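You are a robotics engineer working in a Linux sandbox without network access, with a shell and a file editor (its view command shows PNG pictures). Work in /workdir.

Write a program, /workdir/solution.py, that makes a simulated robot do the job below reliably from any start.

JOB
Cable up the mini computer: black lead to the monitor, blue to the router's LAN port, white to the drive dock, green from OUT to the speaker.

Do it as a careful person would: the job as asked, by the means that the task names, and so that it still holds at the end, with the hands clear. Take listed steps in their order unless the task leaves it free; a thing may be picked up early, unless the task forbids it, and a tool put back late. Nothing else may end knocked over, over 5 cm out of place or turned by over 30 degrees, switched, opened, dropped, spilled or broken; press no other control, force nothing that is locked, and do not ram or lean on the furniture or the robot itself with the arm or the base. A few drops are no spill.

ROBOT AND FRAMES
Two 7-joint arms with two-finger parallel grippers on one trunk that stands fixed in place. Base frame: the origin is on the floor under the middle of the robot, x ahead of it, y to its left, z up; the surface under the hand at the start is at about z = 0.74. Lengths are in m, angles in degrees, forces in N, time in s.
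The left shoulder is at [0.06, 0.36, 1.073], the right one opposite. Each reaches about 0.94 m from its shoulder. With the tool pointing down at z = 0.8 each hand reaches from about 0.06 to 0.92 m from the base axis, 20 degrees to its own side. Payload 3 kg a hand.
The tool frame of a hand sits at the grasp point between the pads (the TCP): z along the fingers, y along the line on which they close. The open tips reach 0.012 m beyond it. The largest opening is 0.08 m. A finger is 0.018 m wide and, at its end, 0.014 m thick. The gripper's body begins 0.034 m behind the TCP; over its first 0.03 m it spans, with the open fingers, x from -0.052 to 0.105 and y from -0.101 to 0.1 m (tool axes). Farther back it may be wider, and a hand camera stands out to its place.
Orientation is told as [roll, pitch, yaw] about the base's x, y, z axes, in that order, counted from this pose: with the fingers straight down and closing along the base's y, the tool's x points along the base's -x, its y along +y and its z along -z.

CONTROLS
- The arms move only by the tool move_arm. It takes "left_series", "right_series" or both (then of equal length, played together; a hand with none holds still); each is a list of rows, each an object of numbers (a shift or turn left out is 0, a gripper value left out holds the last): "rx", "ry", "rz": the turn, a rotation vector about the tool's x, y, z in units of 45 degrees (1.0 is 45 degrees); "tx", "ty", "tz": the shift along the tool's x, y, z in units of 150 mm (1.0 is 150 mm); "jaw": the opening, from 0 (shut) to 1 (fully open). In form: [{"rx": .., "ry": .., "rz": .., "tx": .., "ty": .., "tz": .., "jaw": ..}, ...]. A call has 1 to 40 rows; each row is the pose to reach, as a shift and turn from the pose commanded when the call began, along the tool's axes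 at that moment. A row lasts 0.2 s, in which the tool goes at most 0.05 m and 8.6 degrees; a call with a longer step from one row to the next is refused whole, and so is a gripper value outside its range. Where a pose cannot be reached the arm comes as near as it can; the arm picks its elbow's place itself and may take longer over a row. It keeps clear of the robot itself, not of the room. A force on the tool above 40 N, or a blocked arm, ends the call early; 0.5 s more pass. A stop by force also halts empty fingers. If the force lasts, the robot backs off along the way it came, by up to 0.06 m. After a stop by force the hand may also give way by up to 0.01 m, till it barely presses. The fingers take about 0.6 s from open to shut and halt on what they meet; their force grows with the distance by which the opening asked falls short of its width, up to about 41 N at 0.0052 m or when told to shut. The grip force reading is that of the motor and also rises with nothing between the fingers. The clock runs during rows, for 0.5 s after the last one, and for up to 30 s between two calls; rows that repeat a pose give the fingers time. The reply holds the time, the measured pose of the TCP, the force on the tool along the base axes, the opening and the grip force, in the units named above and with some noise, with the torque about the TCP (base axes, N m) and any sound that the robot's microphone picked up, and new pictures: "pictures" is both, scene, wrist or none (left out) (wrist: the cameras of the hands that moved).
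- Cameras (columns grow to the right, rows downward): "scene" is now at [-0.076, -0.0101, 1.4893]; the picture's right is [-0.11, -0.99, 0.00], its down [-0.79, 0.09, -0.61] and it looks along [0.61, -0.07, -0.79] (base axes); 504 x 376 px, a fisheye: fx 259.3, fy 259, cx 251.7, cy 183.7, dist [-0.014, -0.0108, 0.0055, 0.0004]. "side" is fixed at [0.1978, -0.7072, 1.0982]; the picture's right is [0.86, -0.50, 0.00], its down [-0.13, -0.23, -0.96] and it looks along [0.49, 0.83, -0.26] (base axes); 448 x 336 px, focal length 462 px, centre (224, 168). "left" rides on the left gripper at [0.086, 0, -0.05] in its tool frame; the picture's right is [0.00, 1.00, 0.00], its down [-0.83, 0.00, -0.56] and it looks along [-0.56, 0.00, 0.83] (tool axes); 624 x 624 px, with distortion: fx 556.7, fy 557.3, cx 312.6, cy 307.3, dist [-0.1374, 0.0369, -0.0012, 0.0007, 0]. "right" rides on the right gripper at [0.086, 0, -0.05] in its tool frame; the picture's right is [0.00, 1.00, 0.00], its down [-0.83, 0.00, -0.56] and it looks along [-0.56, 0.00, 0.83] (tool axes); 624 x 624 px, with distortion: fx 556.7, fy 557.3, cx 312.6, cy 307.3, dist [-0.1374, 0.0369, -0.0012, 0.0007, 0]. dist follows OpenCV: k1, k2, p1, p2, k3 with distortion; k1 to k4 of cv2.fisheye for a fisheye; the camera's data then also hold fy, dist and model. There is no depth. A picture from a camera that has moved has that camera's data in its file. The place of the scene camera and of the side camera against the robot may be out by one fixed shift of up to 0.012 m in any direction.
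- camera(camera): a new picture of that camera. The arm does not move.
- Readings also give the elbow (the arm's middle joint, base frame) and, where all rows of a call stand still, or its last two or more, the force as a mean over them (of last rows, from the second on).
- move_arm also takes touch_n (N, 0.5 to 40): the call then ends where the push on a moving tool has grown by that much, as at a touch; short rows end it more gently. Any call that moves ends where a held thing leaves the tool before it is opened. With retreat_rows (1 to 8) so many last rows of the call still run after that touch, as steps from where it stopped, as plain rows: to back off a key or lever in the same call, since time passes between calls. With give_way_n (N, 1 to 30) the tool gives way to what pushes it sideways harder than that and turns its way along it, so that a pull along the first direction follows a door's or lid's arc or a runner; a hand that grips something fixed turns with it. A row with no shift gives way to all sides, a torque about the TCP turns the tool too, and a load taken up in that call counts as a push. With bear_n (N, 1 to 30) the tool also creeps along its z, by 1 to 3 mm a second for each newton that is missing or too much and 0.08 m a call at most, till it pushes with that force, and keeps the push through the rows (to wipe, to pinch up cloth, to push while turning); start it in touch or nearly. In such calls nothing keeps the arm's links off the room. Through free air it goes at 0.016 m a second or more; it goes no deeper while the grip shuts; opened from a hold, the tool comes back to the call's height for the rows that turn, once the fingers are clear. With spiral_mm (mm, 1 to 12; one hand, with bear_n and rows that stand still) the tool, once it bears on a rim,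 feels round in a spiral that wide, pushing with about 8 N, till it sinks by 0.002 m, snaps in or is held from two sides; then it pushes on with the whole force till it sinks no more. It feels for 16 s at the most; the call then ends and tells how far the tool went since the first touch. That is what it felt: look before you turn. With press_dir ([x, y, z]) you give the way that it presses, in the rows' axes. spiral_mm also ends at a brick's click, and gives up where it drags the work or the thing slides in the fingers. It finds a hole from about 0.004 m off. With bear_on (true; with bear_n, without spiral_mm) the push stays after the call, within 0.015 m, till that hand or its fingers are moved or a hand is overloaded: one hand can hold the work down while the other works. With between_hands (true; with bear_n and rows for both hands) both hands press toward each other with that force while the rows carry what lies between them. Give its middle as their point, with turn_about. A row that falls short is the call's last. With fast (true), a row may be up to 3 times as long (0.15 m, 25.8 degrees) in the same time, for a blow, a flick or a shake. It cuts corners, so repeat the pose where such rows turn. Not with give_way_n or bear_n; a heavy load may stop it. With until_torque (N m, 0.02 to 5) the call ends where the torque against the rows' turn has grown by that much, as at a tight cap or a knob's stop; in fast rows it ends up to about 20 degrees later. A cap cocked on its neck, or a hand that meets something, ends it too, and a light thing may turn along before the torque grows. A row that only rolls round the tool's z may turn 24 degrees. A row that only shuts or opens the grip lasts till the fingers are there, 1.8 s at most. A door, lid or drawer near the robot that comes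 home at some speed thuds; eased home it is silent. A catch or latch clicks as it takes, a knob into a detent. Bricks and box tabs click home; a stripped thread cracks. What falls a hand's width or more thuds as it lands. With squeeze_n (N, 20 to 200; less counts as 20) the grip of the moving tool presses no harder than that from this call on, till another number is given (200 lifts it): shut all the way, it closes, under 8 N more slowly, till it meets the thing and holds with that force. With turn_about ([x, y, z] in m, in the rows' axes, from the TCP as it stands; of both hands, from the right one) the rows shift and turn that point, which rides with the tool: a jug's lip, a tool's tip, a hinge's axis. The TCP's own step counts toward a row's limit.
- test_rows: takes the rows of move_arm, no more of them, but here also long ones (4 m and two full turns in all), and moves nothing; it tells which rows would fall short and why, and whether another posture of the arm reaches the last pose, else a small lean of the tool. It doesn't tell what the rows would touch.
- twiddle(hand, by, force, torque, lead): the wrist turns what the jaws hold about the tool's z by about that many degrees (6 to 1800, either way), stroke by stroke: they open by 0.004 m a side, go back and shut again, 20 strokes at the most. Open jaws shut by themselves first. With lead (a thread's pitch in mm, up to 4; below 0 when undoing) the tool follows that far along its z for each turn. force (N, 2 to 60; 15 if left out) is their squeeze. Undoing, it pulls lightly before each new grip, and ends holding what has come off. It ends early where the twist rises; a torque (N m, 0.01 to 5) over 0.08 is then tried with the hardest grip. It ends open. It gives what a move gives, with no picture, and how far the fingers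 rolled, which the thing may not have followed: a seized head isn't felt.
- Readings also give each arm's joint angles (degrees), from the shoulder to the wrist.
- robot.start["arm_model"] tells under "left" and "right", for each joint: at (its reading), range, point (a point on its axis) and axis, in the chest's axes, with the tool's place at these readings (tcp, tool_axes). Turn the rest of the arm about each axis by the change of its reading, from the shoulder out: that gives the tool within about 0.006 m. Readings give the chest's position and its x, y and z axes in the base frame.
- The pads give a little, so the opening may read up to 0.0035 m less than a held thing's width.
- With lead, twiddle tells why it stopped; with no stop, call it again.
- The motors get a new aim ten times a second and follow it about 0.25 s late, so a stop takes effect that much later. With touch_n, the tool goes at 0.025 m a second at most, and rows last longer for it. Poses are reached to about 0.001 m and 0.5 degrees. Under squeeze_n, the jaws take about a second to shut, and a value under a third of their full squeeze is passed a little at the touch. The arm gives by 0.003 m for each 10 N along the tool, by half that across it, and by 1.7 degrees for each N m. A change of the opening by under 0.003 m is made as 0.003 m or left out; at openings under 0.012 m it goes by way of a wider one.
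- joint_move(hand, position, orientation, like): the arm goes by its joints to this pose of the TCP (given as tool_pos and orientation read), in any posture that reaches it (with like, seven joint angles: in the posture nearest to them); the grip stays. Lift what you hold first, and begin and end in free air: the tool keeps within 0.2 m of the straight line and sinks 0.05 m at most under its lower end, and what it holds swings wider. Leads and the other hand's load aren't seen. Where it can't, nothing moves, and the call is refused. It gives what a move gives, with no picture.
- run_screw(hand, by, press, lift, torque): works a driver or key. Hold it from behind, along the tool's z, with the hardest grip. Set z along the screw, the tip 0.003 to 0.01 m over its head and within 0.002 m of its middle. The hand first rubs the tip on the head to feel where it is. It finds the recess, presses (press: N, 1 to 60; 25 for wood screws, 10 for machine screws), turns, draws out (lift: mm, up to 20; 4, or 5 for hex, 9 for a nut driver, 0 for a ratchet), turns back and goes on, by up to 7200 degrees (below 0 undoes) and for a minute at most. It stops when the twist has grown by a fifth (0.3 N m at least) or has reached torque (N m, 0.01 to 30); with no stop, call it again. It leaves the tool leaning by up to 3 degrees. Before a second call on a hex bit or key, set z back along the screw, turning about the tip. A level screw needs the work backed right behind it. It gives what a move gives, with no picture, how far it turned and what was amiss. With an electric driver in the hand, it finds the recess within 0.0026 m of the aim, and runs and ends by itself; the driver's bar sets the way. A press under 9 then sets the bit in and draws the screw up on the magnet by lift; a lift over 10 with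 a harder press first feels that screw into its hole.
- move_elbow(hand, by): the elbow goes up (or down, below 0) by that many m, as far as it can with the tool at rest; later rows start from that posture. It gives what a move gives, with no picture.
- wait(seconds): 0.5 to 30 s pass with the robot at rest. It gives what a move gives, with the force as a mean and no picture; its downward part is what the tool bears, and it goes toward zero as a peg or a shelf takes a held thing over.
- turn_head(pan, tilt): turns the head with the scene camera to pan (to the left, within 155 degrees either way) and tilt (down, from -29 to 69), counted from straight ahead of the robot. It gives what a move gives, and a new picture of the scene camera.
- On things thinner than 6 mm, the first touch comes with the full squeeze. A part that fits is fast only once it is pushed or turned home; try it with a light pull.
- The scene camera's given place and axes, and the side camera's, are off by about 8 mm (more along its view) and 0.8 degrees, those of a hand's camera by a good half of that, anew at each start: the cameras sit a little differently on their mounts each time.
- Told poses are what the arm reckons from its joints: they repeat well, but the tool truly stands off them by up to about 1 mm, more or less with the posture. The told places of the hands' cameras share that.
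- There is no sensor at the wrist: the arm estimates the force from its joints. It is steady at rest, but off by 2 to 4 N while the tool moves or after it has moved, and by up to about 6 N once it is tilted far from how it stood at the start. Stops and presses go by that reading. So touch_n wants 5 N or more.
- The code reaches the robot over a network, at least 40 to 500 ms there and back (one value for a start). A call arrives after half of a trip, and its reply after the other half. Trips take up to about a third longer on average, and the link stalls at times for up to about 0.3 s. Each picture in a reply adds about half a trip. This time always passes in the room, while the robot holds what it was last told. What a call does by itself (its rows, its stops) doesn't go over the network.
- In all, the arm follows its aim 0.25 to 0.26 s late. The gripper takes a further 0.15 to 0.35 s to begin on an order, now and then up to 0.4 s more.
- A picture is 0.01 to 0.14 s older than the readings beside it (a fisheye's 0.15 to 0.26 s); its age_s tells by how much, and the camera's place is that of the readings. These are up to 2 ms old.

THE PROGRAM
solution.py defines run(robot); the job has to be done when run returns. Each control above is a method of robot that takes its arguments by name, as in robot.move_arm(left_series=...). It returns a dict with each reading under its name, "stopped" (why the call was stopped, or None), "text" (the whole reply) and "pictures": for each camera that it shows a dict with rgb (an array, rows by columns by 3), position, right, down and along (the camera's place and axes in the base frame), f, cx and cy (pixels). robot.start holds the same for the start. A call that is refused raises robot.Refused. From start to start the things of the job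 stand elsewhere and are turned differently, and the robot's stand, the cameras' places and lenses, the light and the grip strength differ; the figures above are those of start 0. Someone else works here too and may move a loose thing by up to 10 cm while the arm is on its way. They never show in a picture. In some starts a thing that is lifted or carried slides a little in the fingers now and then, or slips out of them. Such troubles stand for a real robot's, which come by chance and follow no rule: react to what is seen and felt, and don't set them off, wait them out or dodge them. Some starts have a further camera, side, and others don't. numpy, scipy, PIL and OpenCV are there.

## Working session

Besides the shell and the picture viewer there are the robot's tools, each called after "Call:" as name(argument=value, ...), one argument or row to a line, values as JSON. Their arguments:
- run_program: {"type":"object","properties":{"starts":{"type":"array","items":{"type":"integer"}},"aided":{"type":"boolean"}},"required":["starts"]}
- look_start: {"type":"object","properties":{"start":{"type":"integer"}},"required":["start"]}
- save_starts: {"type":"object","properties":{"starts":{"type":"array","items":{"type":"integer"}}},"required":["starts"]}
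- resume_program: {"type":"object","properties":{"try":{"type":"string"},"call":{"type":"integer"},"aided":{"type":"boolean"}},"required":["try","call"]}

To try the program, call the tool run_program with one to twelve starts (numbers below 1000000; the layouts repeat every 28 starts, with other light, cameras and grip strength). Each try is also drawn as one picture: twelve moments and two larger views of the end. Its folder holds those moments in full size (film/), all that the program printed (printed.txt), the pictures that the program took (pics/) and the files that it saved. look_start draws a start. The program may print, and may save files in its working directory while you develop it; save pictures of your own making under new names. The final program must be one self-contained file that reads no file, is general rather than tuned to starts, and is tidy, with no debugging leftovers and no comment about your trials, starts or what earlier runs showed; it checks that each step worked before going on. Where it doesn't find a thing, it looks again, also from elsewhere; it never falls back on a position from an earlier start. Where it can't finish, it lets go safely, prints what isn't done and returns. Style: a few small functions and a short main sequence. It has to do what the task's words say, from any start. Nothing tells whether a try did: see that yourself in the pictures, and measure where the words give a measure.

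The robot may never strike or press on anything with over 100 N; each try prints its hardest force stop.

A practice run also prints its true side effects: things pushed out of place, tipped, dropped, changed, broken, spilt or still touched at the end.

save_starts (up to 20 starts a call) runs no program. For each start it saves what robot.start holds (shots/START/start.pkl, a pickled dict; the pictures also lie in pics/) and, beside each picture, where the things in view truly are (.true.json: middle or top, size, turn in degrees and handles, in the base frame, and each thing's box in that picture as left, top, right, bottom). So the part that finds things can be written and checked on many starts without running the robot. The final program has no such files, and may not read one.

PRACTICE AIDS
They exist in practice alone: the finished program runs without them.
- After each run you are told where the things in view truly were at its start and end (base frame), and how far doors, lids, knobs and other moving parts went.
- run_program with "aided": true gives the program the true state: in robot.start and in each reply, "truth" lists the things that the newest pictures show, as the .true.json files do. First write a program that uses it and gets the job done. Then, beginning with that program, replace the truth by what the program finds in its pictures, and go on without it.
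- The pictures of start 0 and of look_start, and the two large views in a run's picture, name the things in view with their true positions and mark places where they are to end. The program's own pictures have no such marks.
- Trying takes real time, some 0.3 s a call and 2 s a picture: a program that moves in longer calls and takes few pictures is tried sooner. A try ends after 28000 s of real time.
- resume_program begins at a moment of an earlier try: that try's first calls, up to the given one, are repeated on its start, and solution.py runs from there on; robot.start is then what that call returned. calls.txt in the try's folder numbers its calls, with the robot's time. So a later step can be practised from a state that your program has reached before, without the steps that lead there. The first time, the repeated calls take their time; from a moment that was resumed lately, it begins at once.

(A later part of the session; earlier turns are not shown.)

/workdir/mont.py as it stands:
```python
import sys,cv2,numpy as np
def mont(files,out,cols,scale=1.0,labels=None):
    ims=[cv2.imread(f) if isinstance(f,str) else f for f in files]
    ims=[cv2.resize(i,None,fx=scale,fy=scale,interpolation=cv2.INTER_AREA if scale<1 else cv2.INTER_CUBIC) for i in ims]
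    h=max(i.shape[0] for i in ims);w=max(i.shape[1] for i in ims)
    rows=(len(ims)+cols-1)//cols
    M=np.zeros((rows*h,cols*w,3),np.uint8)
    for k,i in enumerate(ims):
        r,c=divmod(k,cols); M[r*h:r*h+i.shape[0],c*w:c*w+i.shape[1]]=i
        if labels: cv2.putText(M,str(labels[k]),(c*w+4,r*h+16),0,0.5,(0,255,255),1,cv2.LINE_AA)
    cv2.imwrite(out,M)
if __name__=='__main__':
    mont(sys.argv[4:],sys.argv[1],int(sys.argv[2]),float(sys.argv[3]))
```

Call:
run_program(
  starts=[7,2,4,18],
  aided=true,
)

```text
start 7: the program ran to its end; ended at 521 s after 317 calls; force stops 0; side effects: none; picture: runs/015_start7/film.png
truly, at the start (base frame, m): black lead middle [0.713, 0.304, 0.749]; black plug middle [0.738, 0.16, 0.752], turned -178.0 degrees; black plug middle [0.695, 0.159, 0.752], turned -178.0 degrees; blue lead middle [0.637, 0.302, 0.749]; blue plug middle [0.662, 0.156, 0.753], turned -178.0 degrees; blue plug middle [0.62, 0.155, 0.753], turned -178.0 degrees; white lead middle [0.649, -0.148, 0.748]; white plug middle [0.666, -0.003, 0.751], turned 2.0 degrees; white plug middle [0.624, -0.004, 0.751], turned 2.0 degrees; green lead middle [0.725, -0.146, 0.748]; green plug middle [0.742, 0.002, 0.751], turned 2.0 degrees; green plug middle [0.7, 0.001, 0.751], turned 2.0 degrees; speaker middle [0.857, -0.212, 0.821], turned -88.0 degrees; drive dock middle [0.853, -0.082, 0.807], turned -88.0 degrees; door lever middle [0.389, 0.672, 1.021], turned to -0.0 degrees (shut 0.0, open 40.0); teal job board middle [0.761, 0.08, 0.766], turned -88.0 degrees
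truly, at the end (base frame, m): black lead middle [0.676, 0.268, 0.761]; black plug middle [0.787, 0.148, 0.78], turned -91.0 degrees; black plug middle [0.779, 0.393, 0.78], turned -88.0 degrees; blue lead middle [0.646, 0.179, 0.758]; blue plug middle [0.786, 0.221, 0.78], turned -89.0 degrees; blue plug middle [0.789, 0.114, 0.78], turned -90.0 degrees; white lead middle [0.656, -0.031, 0.759]; white plug middle [0.793, -0.085, 0.78], turned -87.0 degrees; white plug middle [0.788, 0.078, 0.78], turned -84.0 degrees; green lead middle [0.695, -0.089, 0.764]; green plug middle [0.792, 0.045, 0.78], turned -88.0 degrees; green plug middle [0.798, -0.214, 0.78], turned -88.0 degrees; door lever middle [0.389, 0.672, 1.021], turned to -0.0 degrees (shut 0.0, open 40.0)
truly, parts that move: door lever turns from 0 (shut) to 40 (open) degrees: -0 at the start, -0 to -0 on the way, -0 at the end
All four leads are plugged in at both ends.

start 2: the program ran to its end; ended at 1693 s after 848 calls; force stops 1, the hardest at 42 N; side effects: none; picture: runs/015_start2/film.png
truly, at the start (base frame, m): black lead middle [0.703, 0.307, 0.749]; black plug middle [0.72, 0.162, 0.752], turned 179.0 degrees; black plug middle [0.678, 0.163, 0.752], turned 179.0 degrees; blue lead middle [0.627, 0.309, 0.749]; blue plug middle [0.644, 0.162, 0.753], turned 179.0 degrees; blue plug middle [0.602, 0.163, 0.753], turned 179.0 degrees; white lead middle [0.615, -0.141, 0.748]; white plug middle [0.64, 0.003, 0.751], turned -1.0 degrees; white plug middle [0.598, 0.004, 0.751], turned -1.0 degrees; green lead middle [0.691, -0.143, 0.748]; green plug middle [0.716, 0.004, 0.751], turned -1.0 degrees; green plug middle [0.674, 0.005, 0.751], turned -1.0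 degrees; speaker middle [0.82, -0.216, 0.821], turned -91.0 degrees; drive dock middle [0.823, -0.086, 0.807], turned -91.0 degrees; small monitor middle [0.834, 0.391, 0.837], turned -91.0 degrees; router middle [0.831, 0.241, 0.816], turned -91.0 degrees
truly, at the end (base frame, m): black lead middle [0.663, 0.346, 0.755]; black plug middle [0.719, 0.183, 0.752], turned -157.0 degrees; black plug middle [0.764, 0.388, 0.78], turned -87.0 degrees; blue lead middle [0.622, 0.168, 0.758]; blue plug middle [0.766, 0.218, 0.78], turned -90.0 degrees; blue plug middle [0.765, 0.111, 0.78], turned -93.0 degrees; white lead middle [0.627, -0.025, 0.76]; white plug middle [0.761, -0.088, 0.78], turned -90.0 degrees; white plug middle [0.762, 0.076, 0.78], turned -91.0 degrees; green lead middle [0.664, -0.089, 0.764]; green plug middle [0.765, 0.042, 0.78], turned -90.0 degrees; green plug middle [0.763, -0.217, 0.78], turned -91.0 degrees; door lever middle [0.389, 0.622, 1.021], turned to -0.0 degrees (shut 0.0, open 40.0)
truly, parts that move: door lever turns from 0 (shut) to 40 (open) degrees: -0 at the start, -0 to -0 on the way, -0 at the end
Trying again, black lead to computer VIDEO: the black plug is not between the fingers.
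Trying again, black lead to computer VIDEO: the black plug is not between the fingers.
Trying again, black lead to computer VIDEO: the black plug is not between the fingers.
Trying again, black lead to computer VIDEO: the black plug is not between the fingers.
Trying again, black lead to computer VIDEO: the black plug is not between the fingers.
Trying again, black lead to computer VIDEO: the black plug is not between the fingers.
Trying again, black lead to computer VIDEO: the black plug is not between the fingers.
Trying again, black lead to computer VIDEO: the black plug is not between the fingers.
Trying again, blue lead to router LAN: the blue plug did not go in.
Trying again, black lead to computer VIDEO: the fingers came down on something.
Trying again, black lead to computer VIDEO: the fingers came down on something.
Trying again, black lead to computer VIDEO: the fingers came down on something.
Trying again, black lead to computer VIDEO: the fingers came down on something.
Trying again, black lead to computer VIDEO: the fingers came down on something.
Trying again, black lead to computer VIDEO: the fingers came down on something.
Trying again, black lead to computer VIDEO: the fingers came down on something.
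Trying again, black lead to computer VIDEO: the fingers came down on something.
Trying again, blue lead to router LAN: the left arm did not get there (stopped in row 2 (left hand): the force on the tool passed its limit at 42 N (the readings are from after the stop); the commanded pose is now the measured one).
Trying again, white lead to computer USB: the fingers came down on something.
Trying again, white lead to computer USB: the fingers came down on something.
Trying again, white lead to computer USB: the fingers came down on something.
Not done: black lead to computer VIDEO, blue lead to router LAN, blue lead to computer NET, white lead to computer USB.

start 4: the program ran to its end; ended at 517 s after 300 calls; force stops 0; side effects: none; picture: runs/015_start4/film.png
truly, at the start (base frame, m): black lead middle [0.717, 0.28, 0.749]; black plug middle [0.73, 0.134, 0.752], turned 177.0 degrees; black plug middle [0.688, 0.137, 0.752], turned 177.0 degrees; blue lead middle [0.642, 0.284, 0.749]; blue plug middle [0.654, 0.136, 0.753], turned 177.0 degrees; blue plug middle [0.612, 0.139, 0.753], turned 177.0 degrees; white lead middle [0.617, -0.165, 0.748]; white plug middle [0.646, -0.022, 0.751], turned -3.0 degrees; white plug middle [0.604, -0.02, 0.751], turned -3.0 degrees; green lead middle [0.693, -0.17, 0.748]; green plug middle [0.722, -0.024, 0.751], turned -3.0 degrees; green plug middle [0.68, -0.022, 0.751], turned -3.0 degrees; door lever middle [0.389, 0.622, 1.021], turned to -0.0 degrees (shut 0.0, open 40.0); speaker middle [0.819, -0.247, 0.821], turned -93.0 degrees; drive dock middle [0.826, -0.117, 0.807], turned -93.0 degrees
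truly, at the end (base frame, m): black lead middle [0.675, 0.246, 0.76]; black plug middle [0.778, 0.118, 0.78], turned -95.0 degrees; black plug middle [0.791, 0.362, 0.78], turned -91.0 degrees; blue lead middle [0.64, 0.157, 0.758]; blue plug middle [0.784, 0.191, 0.78], turned -93.0 degrees; blue plug middle [0.778, 0.083, 0.78], turned -94.0 degrees; white lead middle [0.634, -0.047, 0.759]; white plug middle [0.765, -0.114, 0.78], turned -92.0 degrees; white plug middle [0.774, 0.049, 0.78], turned -92.0 degrees; green lead middle [0.668, -0.111, 0.764]; green plug middle [0.775, 0.015, 0.78], turned -93.0 degrees; green plug middle [0.761, -0.243, 0.78], turned -93.0 degrees; door lever middle [0.389, 0.622, 1.021], turned to -0.0 degrees (shut 0.0, open 40.0)
truly, parts that move: door lever turns from 0 (shut) to 40 (open) degrees: -0 at the start, -0 to -0 on the way, -0 at the end
All four leads are plugged in at both ends.

start 18: the program ran to its end; ended at 607 s after 314 calls; force stops 0; side effects: none; picture: runs/015_start18/film.png
truly, at the start (base frame, m): black lead middle [0.748, 0.36, 0.749]; black plug middle [0.764, 0.215, 0.752], turned 178.0 degrees; black plug middle [0.722, 0.217, 0.752], turned 178.0 degrees; blue lead middle [0.672, 0.363, 0.749]; blue plug middle [0.688, 0.216, 0.753], turned 178.0 degrees; blue plug middle [0.646, 0.217, 0.753], turned 178.0 degrees; white lead middle [0.656, -0.087, 0.748]; white plug middle [0.682, 0.057, 0.751], turned -2.0 degrees; white plug middle [0.64, 0.059, 0.751], turned -2.0 degrees; green lead middle [0.731, -0.089, 0.748]; green plug middle [0.758, 0.057, 0.751], turned -2.0 degrees; green plug middle [0.716, 0.058, 0.751], turned -2.0 degrees; speaker middle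 [0.859, -0.164, 0.821], turned -92.0 degrees; door lever middle [0.389, 0.672, 1.021], turned to -0.0 degrees (shut 0.0, open 40.0); drive dock middle [0.864, -0.034, 0.807], turned -92.0 degrees
truly, at the end (base frame, m): black lead middle [0.708, 0.326, 0.761]; black plug middle [0.812, 0.199, 0.78], turned -94.0 degrees; black plug middle [0.821, 0.445, 0.78], turned -92.0 degrees; blue lead middle [0.672, 0.237, 0.757]; blue plug middle [0.813, 0.273, 0.78], turned -92.0 degrees; blue plug middle [0.813, 0.165, 0.78], turned -93.0 degrees; white lead middle [0.671, 0.034, 0.759]; white plug middle [0.803, -0.032, 0.78], turned -92.0 degrees; white plug middle [0.81, 0.131, 0.78], turned -91.0 degrees; green lead middle [0.706, -0.03, 0.764]; green plug middle [0.811, 0.097, 0.78], turned -92.0 degrees; green plug middle [0.801, -0.162, 0.78], turned -92.0 degrees; door lever middle [0.389, 0.672, 1.021], turned to -0.0 degrees (shut 0.0, open 40.0)
truly, parts that move: door lever turns from 0 (shut) to 40 (open) degrees: -0 at the start, -0 to -0 on the way, -0 at the end
All four leads are plugged in at both ends.
```

```bash
cd /workdir; grep -v "^   #" runs/015_start2/log.txt | cut -c1-170 | grep -v "recover" | head -150
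```

```text
  = find_board ('(776.0 84.0 746.0 | 0.0 0.0 -1.5)', 0.87)
> calibrate right
  = find_board ('(776.0 80.0 746.0 | 0.0 0.0 -1.5)', 0.48)
  = adjust_camera ('(-2.3 -2.2 4.3 | -0.1 -0.1 -0.2)', '(-0.4 0.8 -1.1 | 0.0 0.0 0.2)', '(775.6 80.8 744.9 | 0.0 0.0 -1.3)', 35)
> calibrate left
  = find_board ('(780.0 80.0 746.0 | 0.0 0.0 -1.0)', 0.49)
  = adjust_camera ('(2.8 -5.2 5.7 | -0.2 -0.1 -0.4)', '(-4.3 -0.1 -2.1 | 0.0 0.0 -0.4)', '(775.7 80.0 743.9 | 0.0 0.0 -1.4)', 40)
> connect black monitor
  elbow [ -5.   8.  26. 119.  -2.  59.  21.] -> [ 19.   7.   1. 119.   2.  59.  18.] None
  survey #33 black(-58.8 85.2 5.9|-0 -0 -90) black(-100.7 84.8 5.9|0 0 -90)
  = choose_grasp left loose cost 18.8 (-61.5 85.2 18.4 | 12.0 0.0 -90.2) open 26.3 strain 0.82
  = choose_grasp left firm cost 1.2 (-101.7 91.0 17.8 | 5.2 -14.9 -91.1) open 28.6 strain 0.77
  survey #37 blue(-134.2 85.6 6.7|0 0 -90) black(-100.2 84.8 4.9|-0 0 -90) black(-57.9 85.2 4.8|-0 0 -90)
  = choose_grasp left firm cost 13.1 (-101.3 91.2 17.6 | 5.2 -14.9 -91.3) open 23.6 strain 0.77
> take left black
> insert left monitor
  = see_socket ('monitor', '(-0.6 0.2 0.3 | 0.0 0.0 0.0)')
  fit hand #50 change (0.6 0.3 0.7 | 3.7 -1.6 0.4) score 0.78 (first 0.78 of 1)
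  = see_in_hand (18.1 0.4 -17.4 | -1.1 13.5 0.5)
  = is_fast (True, '(0.8 0.3 -0.2 | -0.1 0.2 -0.3)')
  fit seat #60 change (0.1 -0.1 0.3 | -0.1 -0.4 1.0) score 0.57 (first 0.50 of 5)
  = see_seated (0.1 -0.1 0.3 | -0.1 -0.4 1.0)
> connect black computer VIDEO
  survey #62 black(-60.9 87.9 5.9|-0 -0 -75)
  = choose_grasp left loose cost 18.5 (-63.5 87.2 18.7 | 12.0 0.0 -75.0) open 29.3 strain 0.82
  survey #66 black(-60.2 87.7 4.8|-0 0 -75)
  = choose_grasp left loose cost 21.6 (-60.6 87.0 15.8 | 4.0 0.0 -25.2) open 53.5 strain 0.86
  = choose_grasp left loose cost 21.6 (-60.6 87.0 15.8 | 4.0 0.0 -25.2) open 53.5 strain 0.86
> take left black
!! take #70 the black plug is not between the fingers
  survey #75 black(-58.5 87.3 5.8|-0 0 -69)
  = choose_grasp left loose cost 19.2 (-61.1 86.3 18.7 | 12.0 0.0 -68.8) open 29.3 strain 0.82
  survey #79 black(-58.5 87.7 4.8|-0 0 -69)
  = choose_grasp left loose cost 21.2 (-58.5 87.7 13.0 | 0.0 0.0 -19.1) open 52.9 strain 0.87
  = choose_grasp left loose cost 21.2 (-58.5 87.7 13.0 | 0.0 0.0 -19.1) open 52.9 strain 0.87
> take left black
!! take #83 the black plug is not between the fingers
  survey #88 black(-56.8 87.2 5.8|-0 0 -66)
  = choose_grasp left loose cost 19.2 (-59.3 86.1 18.7 | 12.0 0.0 -66.0) open 29.3 strain 0.83
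  survey #92 black(-56.2 87.5 4.5|-0 0 -66)
  = choose_grasp left loose cost 22.8 (-59.1 93.9 13.0 | 0.0 0.0 -16.3) open 52.9 strain 0.87
  = choose_grasp left loose cost 22.8 (-59.1 93.9 13.0 | 0.0 0.0 -16.3) open 52.9 strain 0.87
> take left black
!! take #96 the black plug is not between the fingers
  survey #101 black(-55.8 92.9 5.8|-0 0 -65)
  = choose_grasp left loose cost 18.5 (-58.3 91.8 18.7 | 12.0 0.0 -65.4) open 29.3 strain 0.83
  survey #105 black(-55.6 92.8 4.8|-0 0 -65)
  = choose_grasp left loose cost 21.6 (-55.6 92.8 13.0 | 0.0 0.0 -15.4) open 52.9 strain 0.87
  = choose_grasp left loose cost 21.6 (-55.6 92.8 13.0 | 0.0 0.0 -15.4) open 52.9 strain 0.87
> take left black
!! take #109 the black plug is not between the fingers
  survey #114 black(-54.6 92.6 5.8|-0 0 -62)
  = choose_grasp left loose cost 19.2 (-57.1 91.3 18.7 | 12.0 0.0 -61.8) open 29.3 strain 0.83
  survey #118 black(-53.6 92.6 4.7|-0 0 -62)
  = choose_grasp left loose cost 22.8 (-56.9 98.8 13.0 | 0.0 0.0 -12.0) open 52.9 strain 0.87
  = choose_grasp left loose cost 22.8 (-56.9 98.8 13.0 | 0.0 0.0 -12.0) open 52.9 strain 0.87
> take left black
!! take #122 the black plug is not between the fingers
  survey #127 black(-53.3 97.7 5.8|-0 0 -62)
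  = choose_grasp left loose cost 19.2 (-55.7 96.4 18.7 | 12.0 0.0 -61.6) open 29.3 strain 0.83
  survey #131 black(-52.7 97.6 4.6|-0 0 -62)
  = choose_grasp left loose cost 24.4 (-53.1 95.7 18.6 | 8.0 0.0 -11.8) open 53.9 strain 0.88
  = choose_grasp left loose cost 24.4 (-53.1 95.7 18.6 | 8.0 0.0 -11.8) open 53.9 strain 0.88
> take left black
!! take #135 the black plug is not between the fingers
  survey #140 black(-51.0 97.4 5.8|-0 0 -60)
  = choose_grasp left loose cost 21.0 (-50.4 90.9 18.7 | 12.0 0.0 -60.5) open 29.3 strain 0.84
  survey #144 black(-50.3 97.3 4.6|-0 0 -61)
  = choose_grasp left loose cost 24.8 (-54.1 101.4 18.6 | 8.0 0.0 -10.7) open 53.9 strain 0.87
  = choose_grasp left loose cost 24.8 (-54.1 101.4 18.6 | 8.0 0.0 -10.7) open 53.9 strain 0.87
> take left black
!! take #148 the black plug is not between the fingers
  survey #153 black(-50.4 102.3 5.9|-0 0 -60)
  = choose_grasp left loose cost 21.2 (-49.8 95.7 18.7 | 12.0 0.0 -60.2) open 29.3 strain 0.84
  survey #157 black(-49.9 102.0 4.6|-0 0 -61)
  = choose_grasp left loose cost 25.2 (-53.7 106.2 18.6 | 8.0 0.0 -10.8) open 53.9 strain 0.87
  = choose_grasp left loose cost 25.2 (-53.7 106.2 18.6 | 8.0 0.0 -10.8) open 53.9 strain 0.87
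> take left black
!! take #161 the black plug is not between the fingers
> connect blue router LAN
  survey #166 blue(-135.2 85.7 7.0|0 -0 -90) blue(-176.6 86.0 7.0|0 -0 -89)
  = choose_grasp left firm cost 0.0 (-135.2 91.0 15.4 | 0.0 -15.0 -90.2) open 23.0 strain 0.75
  = choose_grasp left firm cost 0.0 (-176.7 91.2 15.4 | 0.0 -15.0 -89.3) open 23.0 strain 0.69
  survey #170 blue(-134.9 85.4 6.6|0 0 -90) blue(-176.2 85.4 6.6|0 0 -89)
  = choose_grasp left firm cost 0.0 (-134.8 90.7 15.4 | 0.1 -15.0 -90.4) open 23.0 strain 0.75
> take left blue
> insert left router LAN
  = see_socket ('router LAN', '(1.0 0.4 0.2 | 0.0 0.0 0.0)')
  fit hand #183 change (-3.1 0.1 8.4 | 0.0 -15.5 -0.2) score 0.67 (first 0.63 of 17)
  = see_in_hand (16.6 0.1 -4.9 | -0.0 -0.5 -0.2)
  = is_fast (False, '(-13.9 -0.3 -1.1 | 0.3 0.9 -0.0)')
  = is_fast (False, '(-13.1 -0.0 -4.2 | -0.2 0.4 -0.4)')
  fit hand #192 change (-0.2 -0.0 0.3 | 0.3 -0.4 -0.1) score 0.66 (first 0.66 of 17)
  = see_in_hand (16.4 0.1 -4.6 | 0.3 -0.9 -0.2)
  = is_fast (False, '(-13.5 -0.8 0.1 | 0.3 0.5 0.2)')
  = is_fast (False, '(-13.3 -2.6 -3.3 | 0.7 0.2 -0.3)')
  fit hand #201 change (0.2 -0.0 -2.9 | -0.0 5.9 -0.0) score 0.66 (first 0.64 of 17)
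  = see_in_hand (16.6 0.1 -7.5 | 0.2 5.0 -0.2)
  = is_fast (False, '(-13.6 -0.3 -0.1 | 0.1 0.6 -0.3)')
  = is_fast (False, '(-13.6 -5.1 -2.5 | 1.0 0.4 -0.2)')
!! insert #207 the blue plug did not go in
  fit seat #214 change (-0.1 0.8 -0.0 | -0.0 0.0 -0.1) score 0.07 (first 0.07 of 6)
  fit seat #216 change (-2.3 0.7 0.0 | -0.0 -0.1 0.2) score 0.06 (first 0.05 of 6)
  fit seat #218 change (-0.0 -0.1 0.0 | 0.0 0.1 0.2) score 0.07 (first 0.07 of 6)
  = see_seated False
  elbow [ 41.   5. -26. 122.   4.  59.  11.] -> [ 22.   4.  -8. 122.   2.  58.  12.] None
  survey #221 blue(-178.7 79.0 7.0|-0 0 -72) blue(-119.0 135.7 7.1|-0 -0 -0)
  = choose_grasp left firm cost 0.0 (-180.3 83.9 15.4 | -0.0 -15.0 -71.8) open 23.0 strain 0.67
  = choose_grasp left firm cost 0.0 (-124.2 135.7 15.4 | -0.0 -15.0 -0.2) open 23.0 strain 0.70
  survey #225 blue(-119.0 135.5 6.8|0 0 -1)
  = choose_grasp left firm cost 0.0 (-124.3 135.5 15.4 | 0.1 -15.0 -0.6) open 23.0 strain 0.70
> take left blue
> insert left router LAN
  = see_socket ('router LAN', '(1.5 0.1 0.4 | 0.0 0.0 0.0)')
  fit hand #238 change (-3.3 0.1 5.6 | 0.1 -11.2 -0.1) score 0.65 (first 0.62 of 17)
  = see_in_hand (15.6 0.1 -7.3 | 0.1 3.8 -0.1)
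  = is_fast (False, '(-13.9 0.0 0.5 | 0.3 0.2 -0.1)')
  = is_fast (False, '(-13.3 0.6 3.3 | 0.3 0.5 -0.0)')
  fit hand #247 change (-0.4 -0.0 1.2 | 0.1 -2.3 -0.2) score 0.68 (first 0.63 of 17)
  = see_in_hand (15.3 0.1 -6.1 | 0.1 1.5 -0.2)
  = is_fast (False, '(-13.8 -0.4 -0.6 | 0.2 -0.0 -0.1)')
  = is_fast (False, '(-13.7 -2.1 2.0 | 1.5 0.2 0.1)')
  fit hand #256 change (-0.8 -0.0 -7.1 | -0.0 15.6 -0.0) score 0.69 (first 0.67 of 17)
  = see_in_hand (14.4 0.1 -13.2 | 0.1 17.1 -0.2)
  = is_fast (True, '(-2.4 -0.5 -0.3 | -0.2 0.2 0.1)')
  fit seat #266 change (0.2 0.0 0.4 | -0.1 0.0 0.4) score 1.00 (first 0.97 of 6)
  = see_seated (0.2 0.0 0.4 | -0.1 0.0 0.4)
> connect blue computer NET
  survey #268 blue(-178.2 78.5 7.0|0 -0 -72)
  = choose_grasp left firm cost 0.3 (-179.8 83.5 15.4 | 0.0 -15.0 -72.4) open 23.0 strain 0.67
  survey #272 blue(-177.9 78.3 6.5|0 0 -73)
  = choose_grasp left firm cost 0.2 (-179.5 83.4 15.4 | 0.1 -15.0 -72.5) open 23.0 strain 0.67
> take left blue
> insert left computer NET
  = see_socket ('computer NET', '(1.3 0.1 0.6 | 0.0 0.0 0.0)')
  fit hand #285 change (-1.7 0.1 -0.2 | -0.5 -2.0 -0.1) score 0.73 (first 0.73 of 17)
  = see_in_hand (15.7 0.1 -13.7 | -0.5 13.0 -0.1)
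  = is_fast (False, '(-6.3 0.2 -1.7 | 0.3 0.8 0.2)')
  = is_fast (False, '(-5.2 -0.4 -1.7 | 0.0 0.5 1.2)')
  fit hand #294 change (0.3 -0.0 -0.2 | -0.0 0.1 -0.0) score 0.74 (first 0.72 of 17)
  = see_in_hand (15.9 0.1 -13.9 | -0.5 13.1 -0.1)
  = is_fast (False, '(-4.7 -0.4 -1.6 | -0.2 0.6 0.2)')
  = is_fast (True, '(-0.7 0.2 -1.2 | 0.3 2.9 -0.3)')
  fit seat #305 change (1.8 0.2 0.7 | 0.1 -0.0 -0.1) score 1.00 (first 0.99 of 6)
  = see_seated (1.8 0.2 0.7 | 0.1 -0.0 -0.1)
> connect white drive dock
  survey #307 white(-134.1 -84.4 5.7|-0 0 90) white(-176.3 -84.5 5.7|0 0 91)
  = choose_grasp right firm cost 0.3 (-134.1 -90.0 15.4 | -0.0 -15.0 90.3) open 25.0 strain 0.83
  = choose_grasp right firm cost 0.3 (-176.2 -90.0 15.4 | 0.0 -15.0 90.6) open 25.0 strain 0.78
  survey #312 green(-100.3 -84.8 5.3|-0 -0 90) white(-176.6 -85.1 5.5|-0 0 90) white(-134.5 -85.1 5.5|-0 0 90)
```

```bash
cd /workdir && for s in 7 4 18; do echo == $s; grep -E "adjust|fit hand|is_fast|!!|END" runs/015_start$s/log.txt | cut -c1-130; done
```

```text
== 7
  = adjust_camera ('(-3.2 -3.0 0.0 | 0.2 0.1 -0.5)', '(-12.5 -2.6 -0.5 | 0.0 0.0 1.2)', '(799.5 81.4 745.5 | 0.0 0.0 1.2)', 28)
  = adjust_camera ('(2.2 4.5 -2.9 | 0.1 -0.3 -0.6)', '(5.8 -2.5 -0.1 | 0.0 0.0 0.1)', '(797.9 81.6 745.9 | 0.0 0.0 1.6)', 41)
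  fit hand #50 change (0.5 -0.1 0.7 | 3.2 0.0 0.2) score 0.84 (first 0.84 of 1)
  = is_fast (True, '(0.5 0.0 -0.1 | -0.0 0.1 0.2)')
  fit hand #79 change (0.9 -0.0 0.9 | 3.0 -2.4 0.2) score 0.97 (first 0.97 of 1)
  = is_fast (True, '(1.9 0.0 -0.5 | 0.3 -0.1 0.1)')
  fit hand #108 change (-1.3 -0.1 1.1 | -3.2 0.6 -0.1) score 0.90 (first 0.90 of 1)
  = is_fast (True, '(-1.8 0.2 0.4 | 0.1 0.1 -0.1)')
  fit hand #138 change (-1.2 0.1 0.1 | -0.2 0.9 0.0) score 0.93 (first 0.93 of 1)
  = is_fast (True, '(-1.2 0.2 0.6 | 0.3 0.4 -0.4)')
  fit hand #168 change (0.4 0.0 -0.6 | 1.2 -0.7 0.0) score 1.00 (first 1.00 of 1)
  = is_fast (True, '(-2.2 -0.2 -0.1 | 0.1 0.3 -0.1)')
  fit hand #212 change (-0.3 0.0 -0.3 | 0.8 -0.6 0.1) score 0.98 (first 0.98 of 1)
  = is_fast (True, '(0.1 -0.5 0.0 | -0.1 -0.1 -0.1)')
  fit hand #242 change (0.0 -0.1 -0.1 | -2.5 -3.5 0.0) score 0.99 (first 0.99 of 1)
  = is_fast (True, '(-0.3 -0.1 -0.1 | 0.0 -0.2 0.0)')
  fit hand #287 change (0.3 0.0 2.3 | -0.4 -9.9 0.1) score 1.00 (first 1.00 of 1)
  = is_fast (True, '(-0.5 -0.4 0.0 | -0.0 0.3 -0.0)')
END real 718 s
== 4
  = adjust_camera ('(0.3 -2.6 -2.0 | 0.1 0.3 -0.7)', '(-8.7 6.3 -1.0 | 0.0 0.0 1.4)', '(783.8 51.0 745.0 | 0.0 0.0 -3.1)', 35)
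  = adjust_camera ('(7.9 -3.2 3.9 | -0.7 -0.3 -0.0)', '(4.0 3.1 -0.6 | 0.0 0.0 -0.3)', '(784.1 50.9 745.4 | 0.0 0.0 -3.3)', 41)
  fit hand #50 change (0.5 0.8 1.5 | 0.1 0.2 0.2) score 0.82 (first 0.82 of 1)
  = is_fast (True, '(-1.1 0.3 -0.3 | 0.0 0.0 0.3)')
  fit hand #79 change (0.2 1.0 0.9 | 0.9 0.0 1.0) score 0.78 (first 0.74 of 17)
  = is_fast (True, '(0.3 0.4 -0.3 | -0.2 -0.0 0.3)')
  fit hand #109 change (0.1 0.9 1.1 | 0.4 -0.1 0.2) score 0.81 (first 0.81 of 1)
  = is_fast (True, '(-0.4 0.1 0.5 | 0.1 0.1 -0.1)')
  fit hand #138 change (0.1 0.8 0.7 | 0.8 -1.7 0.1) score 0.87 (first 0.87 of 1)
  = is_fast (True, '(-0.8 0.3 0.6 | 0.0 0.2 0.1)')
  fit hand #169 change (-0.8 0.5 0.2 | -0.1 -0.2 0.0) score 1.00 (first 1.00 of 1)
  = is_fast (True, '(0.8 -0.2 -0.3 | -0.2 -0.1 -0.0)')
  fit hand #198 change (-0.9 0.6 0.6 | -0.1 -1.0 0.4) score 1.00 (first 1.00 of 1)
  = is_fast (True, '(-0.8 -0.0 0.2 | 0.1 -0.1 0.1)')
  fit hand #227 change (0.2 0.5 -0.2 | -0.8 -0.7 0.1) score 0.87 (first 0.87 of 1)
  = is_fast (True, '(1.0 0.2 -0.7 | 0.2 -0.1 0.0)')
  fit hand #272 change (0.7 0.8 0.1 | 1.7 -1.3 0.1) score 0.90 (first 0.90 of 1)
  = is_fast (True, '(0.9 0.5 0.1 | 0.2 0.2 -0.2)')
END real 735 s
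== 18
  = adjust_camera ('(-2.1 3.9 0.7 | -0.4 0.2 0.1)', '(7.8 1.1 1.7 | 0.0 0.0 -0.1)', '(819.8 132.9 747.7 | 0.0 0.0 -2.1)', 31)
  = adjust_camera ('(-7.1 5.6 10.6 | 0.5 0.0 0.1)', '(-0.7 -12.1 0.4 | 0.0 0.0 -1.0)', '(819.1 132.0 746.4 | 0.0 0.0 -2.0)', 27)
  fit hand #49 change (-0.4 -0.8 -0.1 | 3.2 2.8 -0.1) score 0.82 (first 0.82 of 1)
  = is_fast (True, '(3.7 -0.3 -0.2 | 0.2 0.4 -0.3)')
  fit hand #92 change (-0.8 -0.8 0.5 | 3.1 -0.1 -0.1) score 0.85 (first 0.85 of 1)
  = is_fast (True, '(1.4 -0.5 0.3 | 0.1 -0.5 0.1)')
  fit hand #121 change (-1.1 -0.7 1.9 | -0.3 -3.1 0.1) score 0.89 (first 0.89 of 1)
  = is_fast (True, '(-4.0 -0.7 0.1 | 0.0 0.1 0.1)')
  fit hand #150 change (-1.3 -0.8 1.0 | 0.2 0.4 -0.2) score 0.89 (first 0.89 of 1)
  = is_fast (True, '(-1.7 -0.8 0.9 | 0.1 0.0 -0.0)')
  fit hand #181 change (0.1 1.1 -0.3 | 1.5 -0.4 0.3) score 1.00 (first 1.00 of 1)
  = is_fast (True, '(-0.6 -0.1 -0.0 | 0.4 -0.1 -0.3)')
  fit hand #211 change (0.3 -0.6 0.2 | -1.4 -0.1 0.5) score 0.97 (first 0.97 of 1)
  = is_fast (True, '(-0.9 -0.8 0.6 | -0.2 -0.2 -0.3)')
  fit hand #241 change (0.5 0.7 -1.1 | -2.6 -1.5 -0.0) score 0.97 (first 0.97 of 1)
  = is_fast (True, '(0.3 0.3 0.6 | 0.1 -0.1 0.2)')
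  fit hand #285 change (0.3 -0.6 0.8 | -3.1 -0.7 0.0) score 0.90 (first 0.90 of 1)
  = is_fast (True, '(0.4 -0.2 0.6 | 0.0 0.1 -0.2)')
END real 800 s
```

```bash
cd /workdir && grep -v "^   #" runs/015_start2/log.txt | cut -c1-170 | grep -v "recover" | sed -n '150,400p' | grep -v choose_grasp | awk 'NR<48 || NR>62'; sed -n '/survey #66/,/take #70/p' runs/015_start2/log.txt | cut -c1-150
```

```text
  survey #312 green(-100.3 -84.8 5.3|-0 -0 90) white(-176.6 -85.1 5.5|-0 0 90) white(-134.5 -85.1 5.5|-0 0 90)
> take right white
> insert right drive dock
  = see_socket ('drive dock', '(1.9 -0.5 -0.1 | 0.0 0.0 0.0)')
  fit hand #325 change (-0.6 0.3 0.2 | -0.0 -0.4 0.1) score 1.00 (first 1.00 of 1)
  = see_in_hand (16.9 0.3 -14.6 | -0.0 14.6 0.1)
  = is_fast (True, '(-1.0 0.1 0.4 | 0.0 -0.4 -0.1)')
  fit seat #335 change (0.9 -0.6 0.5 | -0.0 -0.1 0.0) score 1.00 (first 1.00 of 5)
  = see_seated (0.9 -0.6 0.5 | -0.0 -0.1 0.0)
> connect white computer USB
  survey #337 white(-179.1 -77.5 5.6|-0 -0 74)
  survey #341 white(-179.1 -77.7 5.3|-0 0 74)
> take right white
> insert right computer USB
  = see_socket ('computer USB', '(1.0 -0.2 0.4 | 0.0 0.0 0.0)')
  fit hand #354 change (0.3 0.3 0.5 | 0.0 -0.2 0.2) score 0.98 (first 0.98 of 1)
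  = see_in_hand (17.8 0.3 -14.7 | 0.1 14.8 0.2)
  = is_fast (True, '(-1.1 -0.5 -0.9 | 0.1 -0.1 -0.0)')
  fit seat #365 change (-1.3 -0.2 0.6 | -0.1 -0.4 -0.1) score 1.00 (first 1.00 of 5)
  = see_seated (-1.3 -0.2 0.6 | -0.1 -0.4 -0.1)
> connect green speaker
  survey #367 green(-100.3 -84.2 5.6|-0 0 90) green(-58.3 -84.2 5.5|-0 0 90)
  survey #372 green(-58.4 -85.1 5.2|-0 -0 90) green(-100.4 -85.0 5.2|-0 -0 90)
> take right green
> insert right speaker
  = see_socket ('speaker', '(-0.0 0.1 0.3 | 0.0 0.0 0.0)')
  fit hand #385 change (0.4 0.3 1.0 | 0.0 0.3 -0.0) score 0.86 (first 0.86 of 1)
  = see_in_hand (20.8 0.2 -26.6 | 6.0 30.3 0.0)
  = is_fast (True, '(2.1 -0.6 -0.3 | 0.0 0.0 -0.2)')
  fit seat #395 change (1.6 0.3 0.8 | -0.4 -0.4 0.8) score 0.97 (first 0.97 of 7)
  = see_seated (1.6 0.3 0.8 | -0.4 -0.4 0.8)
> connect green computer OUT
  elbow [ 81.  30. -54. 100.  29.  68.  19.] -> [ 42.  20.  -8. 101.   6.  63.  33.] None
  survey #398 green(-59.5 -85.2 5.4|-0 -0 76)
  survey #402 green(-59.2 -85.4 5.2|-0 -0 76)
> take right green
  = choose_release hand (-71.4 -83.2 19.3 | -12.0 0.0 31.5) plug (-70.0 -85.4 6.8 | 0.0 0.0 31.5)
> shift right
  survey #412 green(-69.9 -83.5 5.5|-0 -0 44)
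  survey #417 green(-68.8 -83.2 5.3|-0 -0 45)
> take left green
> insert left computer OUT
  = see_socket ('computer OUT', '(1.7 0.1 0.7 | 0.0 0.0 0.0)')
  fit hand #430 change (-2.0 0.2 0.9 | -1.1 0.8 0.0) score 0.95 (first 0.95 of 1)
  = see_in_hand (15.7 0.2 -14.7 | 1.0 15.8 0.1)
  = is_fast (True, '(-1.4 -0.6 -0.1 | 0.1 0.4 0.4)')
  fit seat #440 change (0.9 -0.0 0.5 | 0.5 -0.0 0.4) score 0.98 (first 0.97 of 7)
  survey #471 black(-49.8 108.0 4.6|-0 0 -64)
> take left black
!! take #474 the fingers came down on something
  survey #478 black(-50.3 107.9 5.9|-0 0 -63)
  survey #482 black(-49.7 108.0 4.6|-0 0 -64)
> take left black
!! take #485 the fingers came down on something
  survey #489 black(-49.9 108.0 5.8|-0 0 -64)
  survey #493 black(-49.4 108.0 4.5|-0 0 -64)
> take left black
!! take #496 the fingers came down on something
  survey #500 black(-50.4 108.4 5.9|-0 0 -64)
  survey #504 black(-49.9 108.3 4.6|-0 0 -64)
> take left black
!! take #507 the fingers came down on something
  survey #511 black(-50.3 107.9 5.9|-0 0 -63)
  survey #515 black(-50.0 108.5 4.7|-0 0 -64)
> take left black
!! take #518 the fingers came down on something
  survey #522 black(-50.0 108.3 5.9|-0 0 -65)
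  survey #526 black(-49.6 108.4 4.7|-0 0 -65)
> take left black
!! take #529 the fingers came down on something
> connect blue router LAN
  fit seat #533 change (-6.3 2.9 -0.1 | -0.8 0.0 -0.0) score 0.28 (first 0.17 of 6)
  fit seat #535 change (0.7 0.1 0.1 | 0.1 -0.2 0.8) score 0.31 (first 0.31 of 6)
  fit seat #537 change (0.3 -0.7 0.1 | 0.2 -0.1 -0.3) score 0.13 (first 0.13 of 6)
  = see_seated False
  survey #539 blue(-23.5 143.9 7.0|0 -0 -172)
  survey #543 black(-49.8 109.4 4.7|0 0 -65) blue(-24.7 143.3 8.0|0 -0 9)
> take left blue
> insert left router LAN
  = see_socket ('router LAN', '(2.0 -0.1 0.7 | 0.0 0.0 0.0)')
  fit hand #556 change (-1.8 0.0 6.2 | 0.2 -8.8 -0.1) score 0.63 (first 0.58 of 17)
  = see_in_hand (17.3 0.0 -6.3 | 0.2 6.2 -0.1)
  = is_fast (False, '(-12.9 0.1 -0.0 | 0.5 0.5 -0.2)')
  = is_fast (False, '(-7.1 -0.6 5.6 | 0.1 0.8 0.6)')
  fit hand #565 change (-0.5 0.0 0.6 | -0.1 -3.8 -0.1) score 0.63 (first 0.63 of 17)
  = see_in_hand (16.8 0.0 -5.6 | 0.1 2.4 -0.2)
  = is_fast (False, '(-13.9 -0.2 -0.5 | -0.0 0.3 0.0)')
  = is_fast (False, '(-7.0 -0.4 5.3 | 0.3 0.9 0.5)')
  fit hand #574 change (1.2 0.0 -1.6 | -0.2 0.2 0.2) score 0.62 (first 0.59 of 17)
  = see_in_hand (18.0 0.1 -7.2 | -0.1 2.7 -0.0)
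!! insert #577 the left arm did not get there (stopped in row 2 (left hand): the force on the tool passed its limit at 42 N (the readings are from after the stop); the co
  fit seat #584 change (-9.5 -0.1 0.1 | -0.0 -0.0 0.0) score 0.05 (first 0.03 of 6)
  fit seat #586 change (-10.4 0.0 -0.0 | -0.1 -0.0 0.1) score 0.07 (first 0.05 of 6)
  fit seat #588 change (-10.5 -0.5 -0.1 | -0.0 0.0 0.0) score 0.06 (first 0.06 of 6)
  = see_seated False
  survey #590 blue(-119.4 141.7 7.0|0 0 12) blue(5.8 18.2 7.1|-0 0 -177)
  survey #594 blue(-119.2 141.8 6.9|0 0 12) black(-60.2 106.1 5.3|-4 -0 -65)
> take left blue
> insert left router LAN
  = see_socket ('router LAN', '(-5.9 -1.8 -0.1 | 0.0 0.0 0.0)')
  fit hand #607 change (-0.8 0.1 -0.1 | -0.1 -2.7 -0.1) score 0.66 (first 0.65 of 17)
  = see_in_hand (16.6 0.1 -13.4 | -0.1 12.3 -0.1)
  = is_fast (False, '(-6.4 -0.2 -0.4 | 0.1 0.5 0.1)')
  = is_fast (True, '(-4.4 -0.4 0.1 | 0.5 2.2 0.2)')
  fit seat #618 change (-8.8 -2.3 -0.3 | 0.0 0.1 0.4) score 0.99 (first 0.47 of 6)
  = see_seated (-8.8 -2.3 -0.3 | 0.0 0.1 0.4)
> push_again blue router LAN
> take left blue
  = is_fast (False, '(-8.2 -2.8 -0.2 | 0.4 0.3 0.3)')
  = is_fast (False, '(-8.1 -3.4 0.3 | 0.8 2.5 1.6)')
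  fit seat #628 change (-7.4 -3.3 -0.3 | 0.3 0.2 0.6) score 1.00 (first 0.11 of 6)
  = see_seated (-7.4 -3.3 -0.3 | 0.3 0.2 0.6)
> push_again blue router LAN
> take left blue
  = is_fast (False, '(-8.1 -2.9 -0.2 | 0.0 0.2 0.9)')
  = is_fast (False, '(-7.7 -1.8 -0.1 | 0.5 -0.1 -0.0)')
  fit seat #638 change (-7.6 -1.8 -0.2 | -0.0 0.2 0.8) score 0.97 (first 0.50 of 6)
  = see_seated (-7.6 -1.8 -0.2 | -0.0 0.2 0.8)
> push_again blue router LAN
> take left blue
  = is_fast (False, '(-7.8 -2.1 0.2 | 0.4 0.6 0.8)')
  = is_fast (False, '(-8.4 -2.1 0.9 | 0.3 1.9 0.1)')
  fit seat #648 change (-8.3 -2.0 -0.0 | 0.1 0.2 0.6) score 0.97 (first 0.53 of 6)
  = see_seated (-8.3 -2.0 -0.0 | 0.1 0.2 0.6)
> push_again blue router LAN
> take left blue
  = is_fast (False, '(-8.1 -2.4 -0.0 | 0.2 0.2 0.7)')
  = is_fast (False, '(-7.9 -3.3 0.1 | -0.3 0.5 2.4)')
  fit seat #658 change (-7.5 -2.8 -0.4 | -0.2 0.2 1.7) score 0.96 (first 0.49 of 6)
  = see_seated (-7.5 -2.8 -0.4 | -0.2 0.2 1.7)
> push_again blue router LAN
> take left blue
  = is_fast (False, '(-8.2 -2.9 -0.4 | 0.1 0.5 1.6)')
  = is_fast (False, '(-7.4 -1.5 -0.8 | 0.3 0.3 0.4)')
  fit seat #668 change (-7.3 -1.6 0.3 | -0.2 0.1 1.2) score 0.99 (first 0.56 of 6)
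  = see_seated (-7.3 -1.6 0.3 | -0.2 0.1 1.2)
> push_again blue router LAN
> take left blue
  = is_fast (False, '(-7.5 -2.0 0.6 | -0.1 0.6 1.4)')
  = is_fast (False, '(-7.5 -2.8 0.6 | -0.6 0.5 2.5)')
> connect blue computer NET
  fit seat #678 change (-5.6 -2.6 -0.1 | 0.3 0.0 -0.6) score 1.00 (first 0.63 of 6)
  = see_seated (-5.6 -2.6 -0.1 | 0.3 0.0 -0.6)
> push_again blue computer NET
> take left blue
  = is_fast (False, '(-5.2 -2.5 -0.5 | 0.5 0.4 -0.4)')
  = is_fast (False, '(-5.2 -2.4 -0.4 | 0.1 2.2 -0.3)')
  fit seat #688 change (-4.7 -2.5 0.0 | 0.0 0.0 0.0) score 0.96 (first 0.64 of 6)
  = see_seated (-4.7 -2.5 0.0 | 0.0 0.0 0.0)
> push_again blue computer NET
> take left blue
  = is_fast (False, '(-4.0 -2.7 -0.5 | -0.0 0.3 0.1)')
  = is_fast (True, '(-4.3 -3.0 -0.4 | -0.1 -0.2 1.3)')
  fit seat #700 change (-5.2 -2.9 0.6 | -0.1 -0.0 1.4) score 0.96 (first 0.58 of 6)
  = see_seated (-5.2 -2.9 0.6 | -0.1 -0.0 1.4)
> push_again blue computer NET
> take left blue
  = is_fast (False, '(-4.4 -2.7 1.0 | -0.2 -0.3 1.4)')
  = is_fast (False, '(-4.5 -2.0 1.3 | 0.7 1.1 0.4)')
  fit seat #710 change (-4.2 -2.0 0.1 | -0.2 0.0 0.7) score 0.97 (first 0.83 of 6)
  = see_seated (-4.2 -2.0 0.1 | -0.2 0.0 0.7)
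> push_again blue computer NET
> take left blue
  = is_fast (True, '(-4.6 -2.2 -0.1 | 0.2 0.1 0.8)')
  fit seat #721 change (-4.9 -2.1 0.1 | -0.0 -0.0 0.6) score 0.95 (first 0.67 of 6)
  = see_seated (-4.9 -2.1 0.1 | -0.0 -0.0 0.6)
> push_again blue computer NET
> take left blue
  = is_fast (False, '(-4.6 -2.2 -0.1 | 0.1 0.5 0.7)')
  = is_fast (False, '(-4.9 -2.2 -0.1 | -0.0 1.9 0.2)')
  fit seat #731 change (-4.8 -2.0 0.7 | -0.0 -0.1 0.4) score 0.99 (first 0.76 of 6)
  = see_seated (-4.8 -2.0 0.7 | -0.0 -0.1 0.4)
> push_again blue computer NET
> take left blue
  = is_fast (False, '(-4.8 -2.7 0.9 | 0.0 0.2 0.7)')
  = is_fast (False, '(-4.7 -1.9 0.8 | 0.3 2.0 0.3)')
  fit seat #741 change (-4.7 -1.8 0.4 | -0.0 0.0 0.6) score 0.97 (first 0.77 of 6)
  = see_seated (-4.7 -1.8 0.4 | -0.0 0.0 0.6)
> push_again blue computer NET
> take left blue
  = is_fast (False, '(-4.4 -2.3 0.4 | 0.1 0.4 0.4)')
  = is_fast (True, '(-4.1 -2.7 0.4 | -0.2 -0.3 1.5)')
  fit seat #753 change (-3.9 -2.7 0.4 | -0.1 0.0 1.5) score 0.97 (first 0.95 of 6)
  = see_seated (-3.9 -2.7 0.4 | -0.1 0.0 1.5)
> push_again blue computer NET
> take left blue
  = is_fast (False, '(-4.4 -2.4 0.2 | 0.3 0.3 1.6)')
  = is_fast (False, '(-4.5 -1.7 0.5 | 0.1 1.2 0.7)')
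> connect white drive dock
  fit seat #764 change (-1.8 -3.1 0.0 | -0.1 0.0 1.0) score 1.00 (first 1.00 of 5)
  = see_seated (-1.8 -3.1 0.0 | -0.1 0.0 1.0)
> connect white computer USB
  fit seat #767 change (-6.1 -2.4 0.2 | 1.0 -0.2 3.5) score 1.00 (first 0.64 of 5)
  = see_seated (-6.1 -2.4 0.2 | 1.0 -0.2 3.5)
> push_again white computer USB
  survey #66 black(-60.2 87.7 4.8|-0 0 -75)
  = choose_grasp left loose cost 21.6 (-60.6 87.0 15.8 | 4.0 0.0 -25.2) open 53.5 strain 0.86
  = choose_grasp left loose cost 21.6 (-60.6 87.0 15.8 | 4.0 0.0 -25.2) open 53.5 strain 0.86
> take left black
   #67 t=104 l 13 (-60.8 87.0 60.6 | 4.0 -0.1 -25.2) F [ 0.5 -0.7 -0.9] gap 53.1    j [ 26 -10  95 -12]
   #68 t=105 l 3 (-59.9 86.5 33.9 | 4.0 -0.2 -25.2) F [ 0.4 -1.   0. ] gap 53.1    j [ 27 -11  94 -13]
   #69 t=107 l 6 (-61.0 87.2 16.5 | 4.1 0.3 -25.2) F [ 0.1 -0.8  1.4] gap 53.1 7   j [ 26 -11  93 -12]
   #70 t=109 l 3 (-60.9 87.3 16.5 | 4.1 0.2 -25.2) F [ 0.1 -0.7  1.1] gap 33.7    j [ 26 -11  93 -12]
!! take #70 the black plug is not between the fingers
```

```bash
cd /workdir && python3 mont.py v/a.png 4 1 runs/015_start2/hand_{050,183,192,201,238,256,285,294}.jpg
```

```text
(no output)
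```

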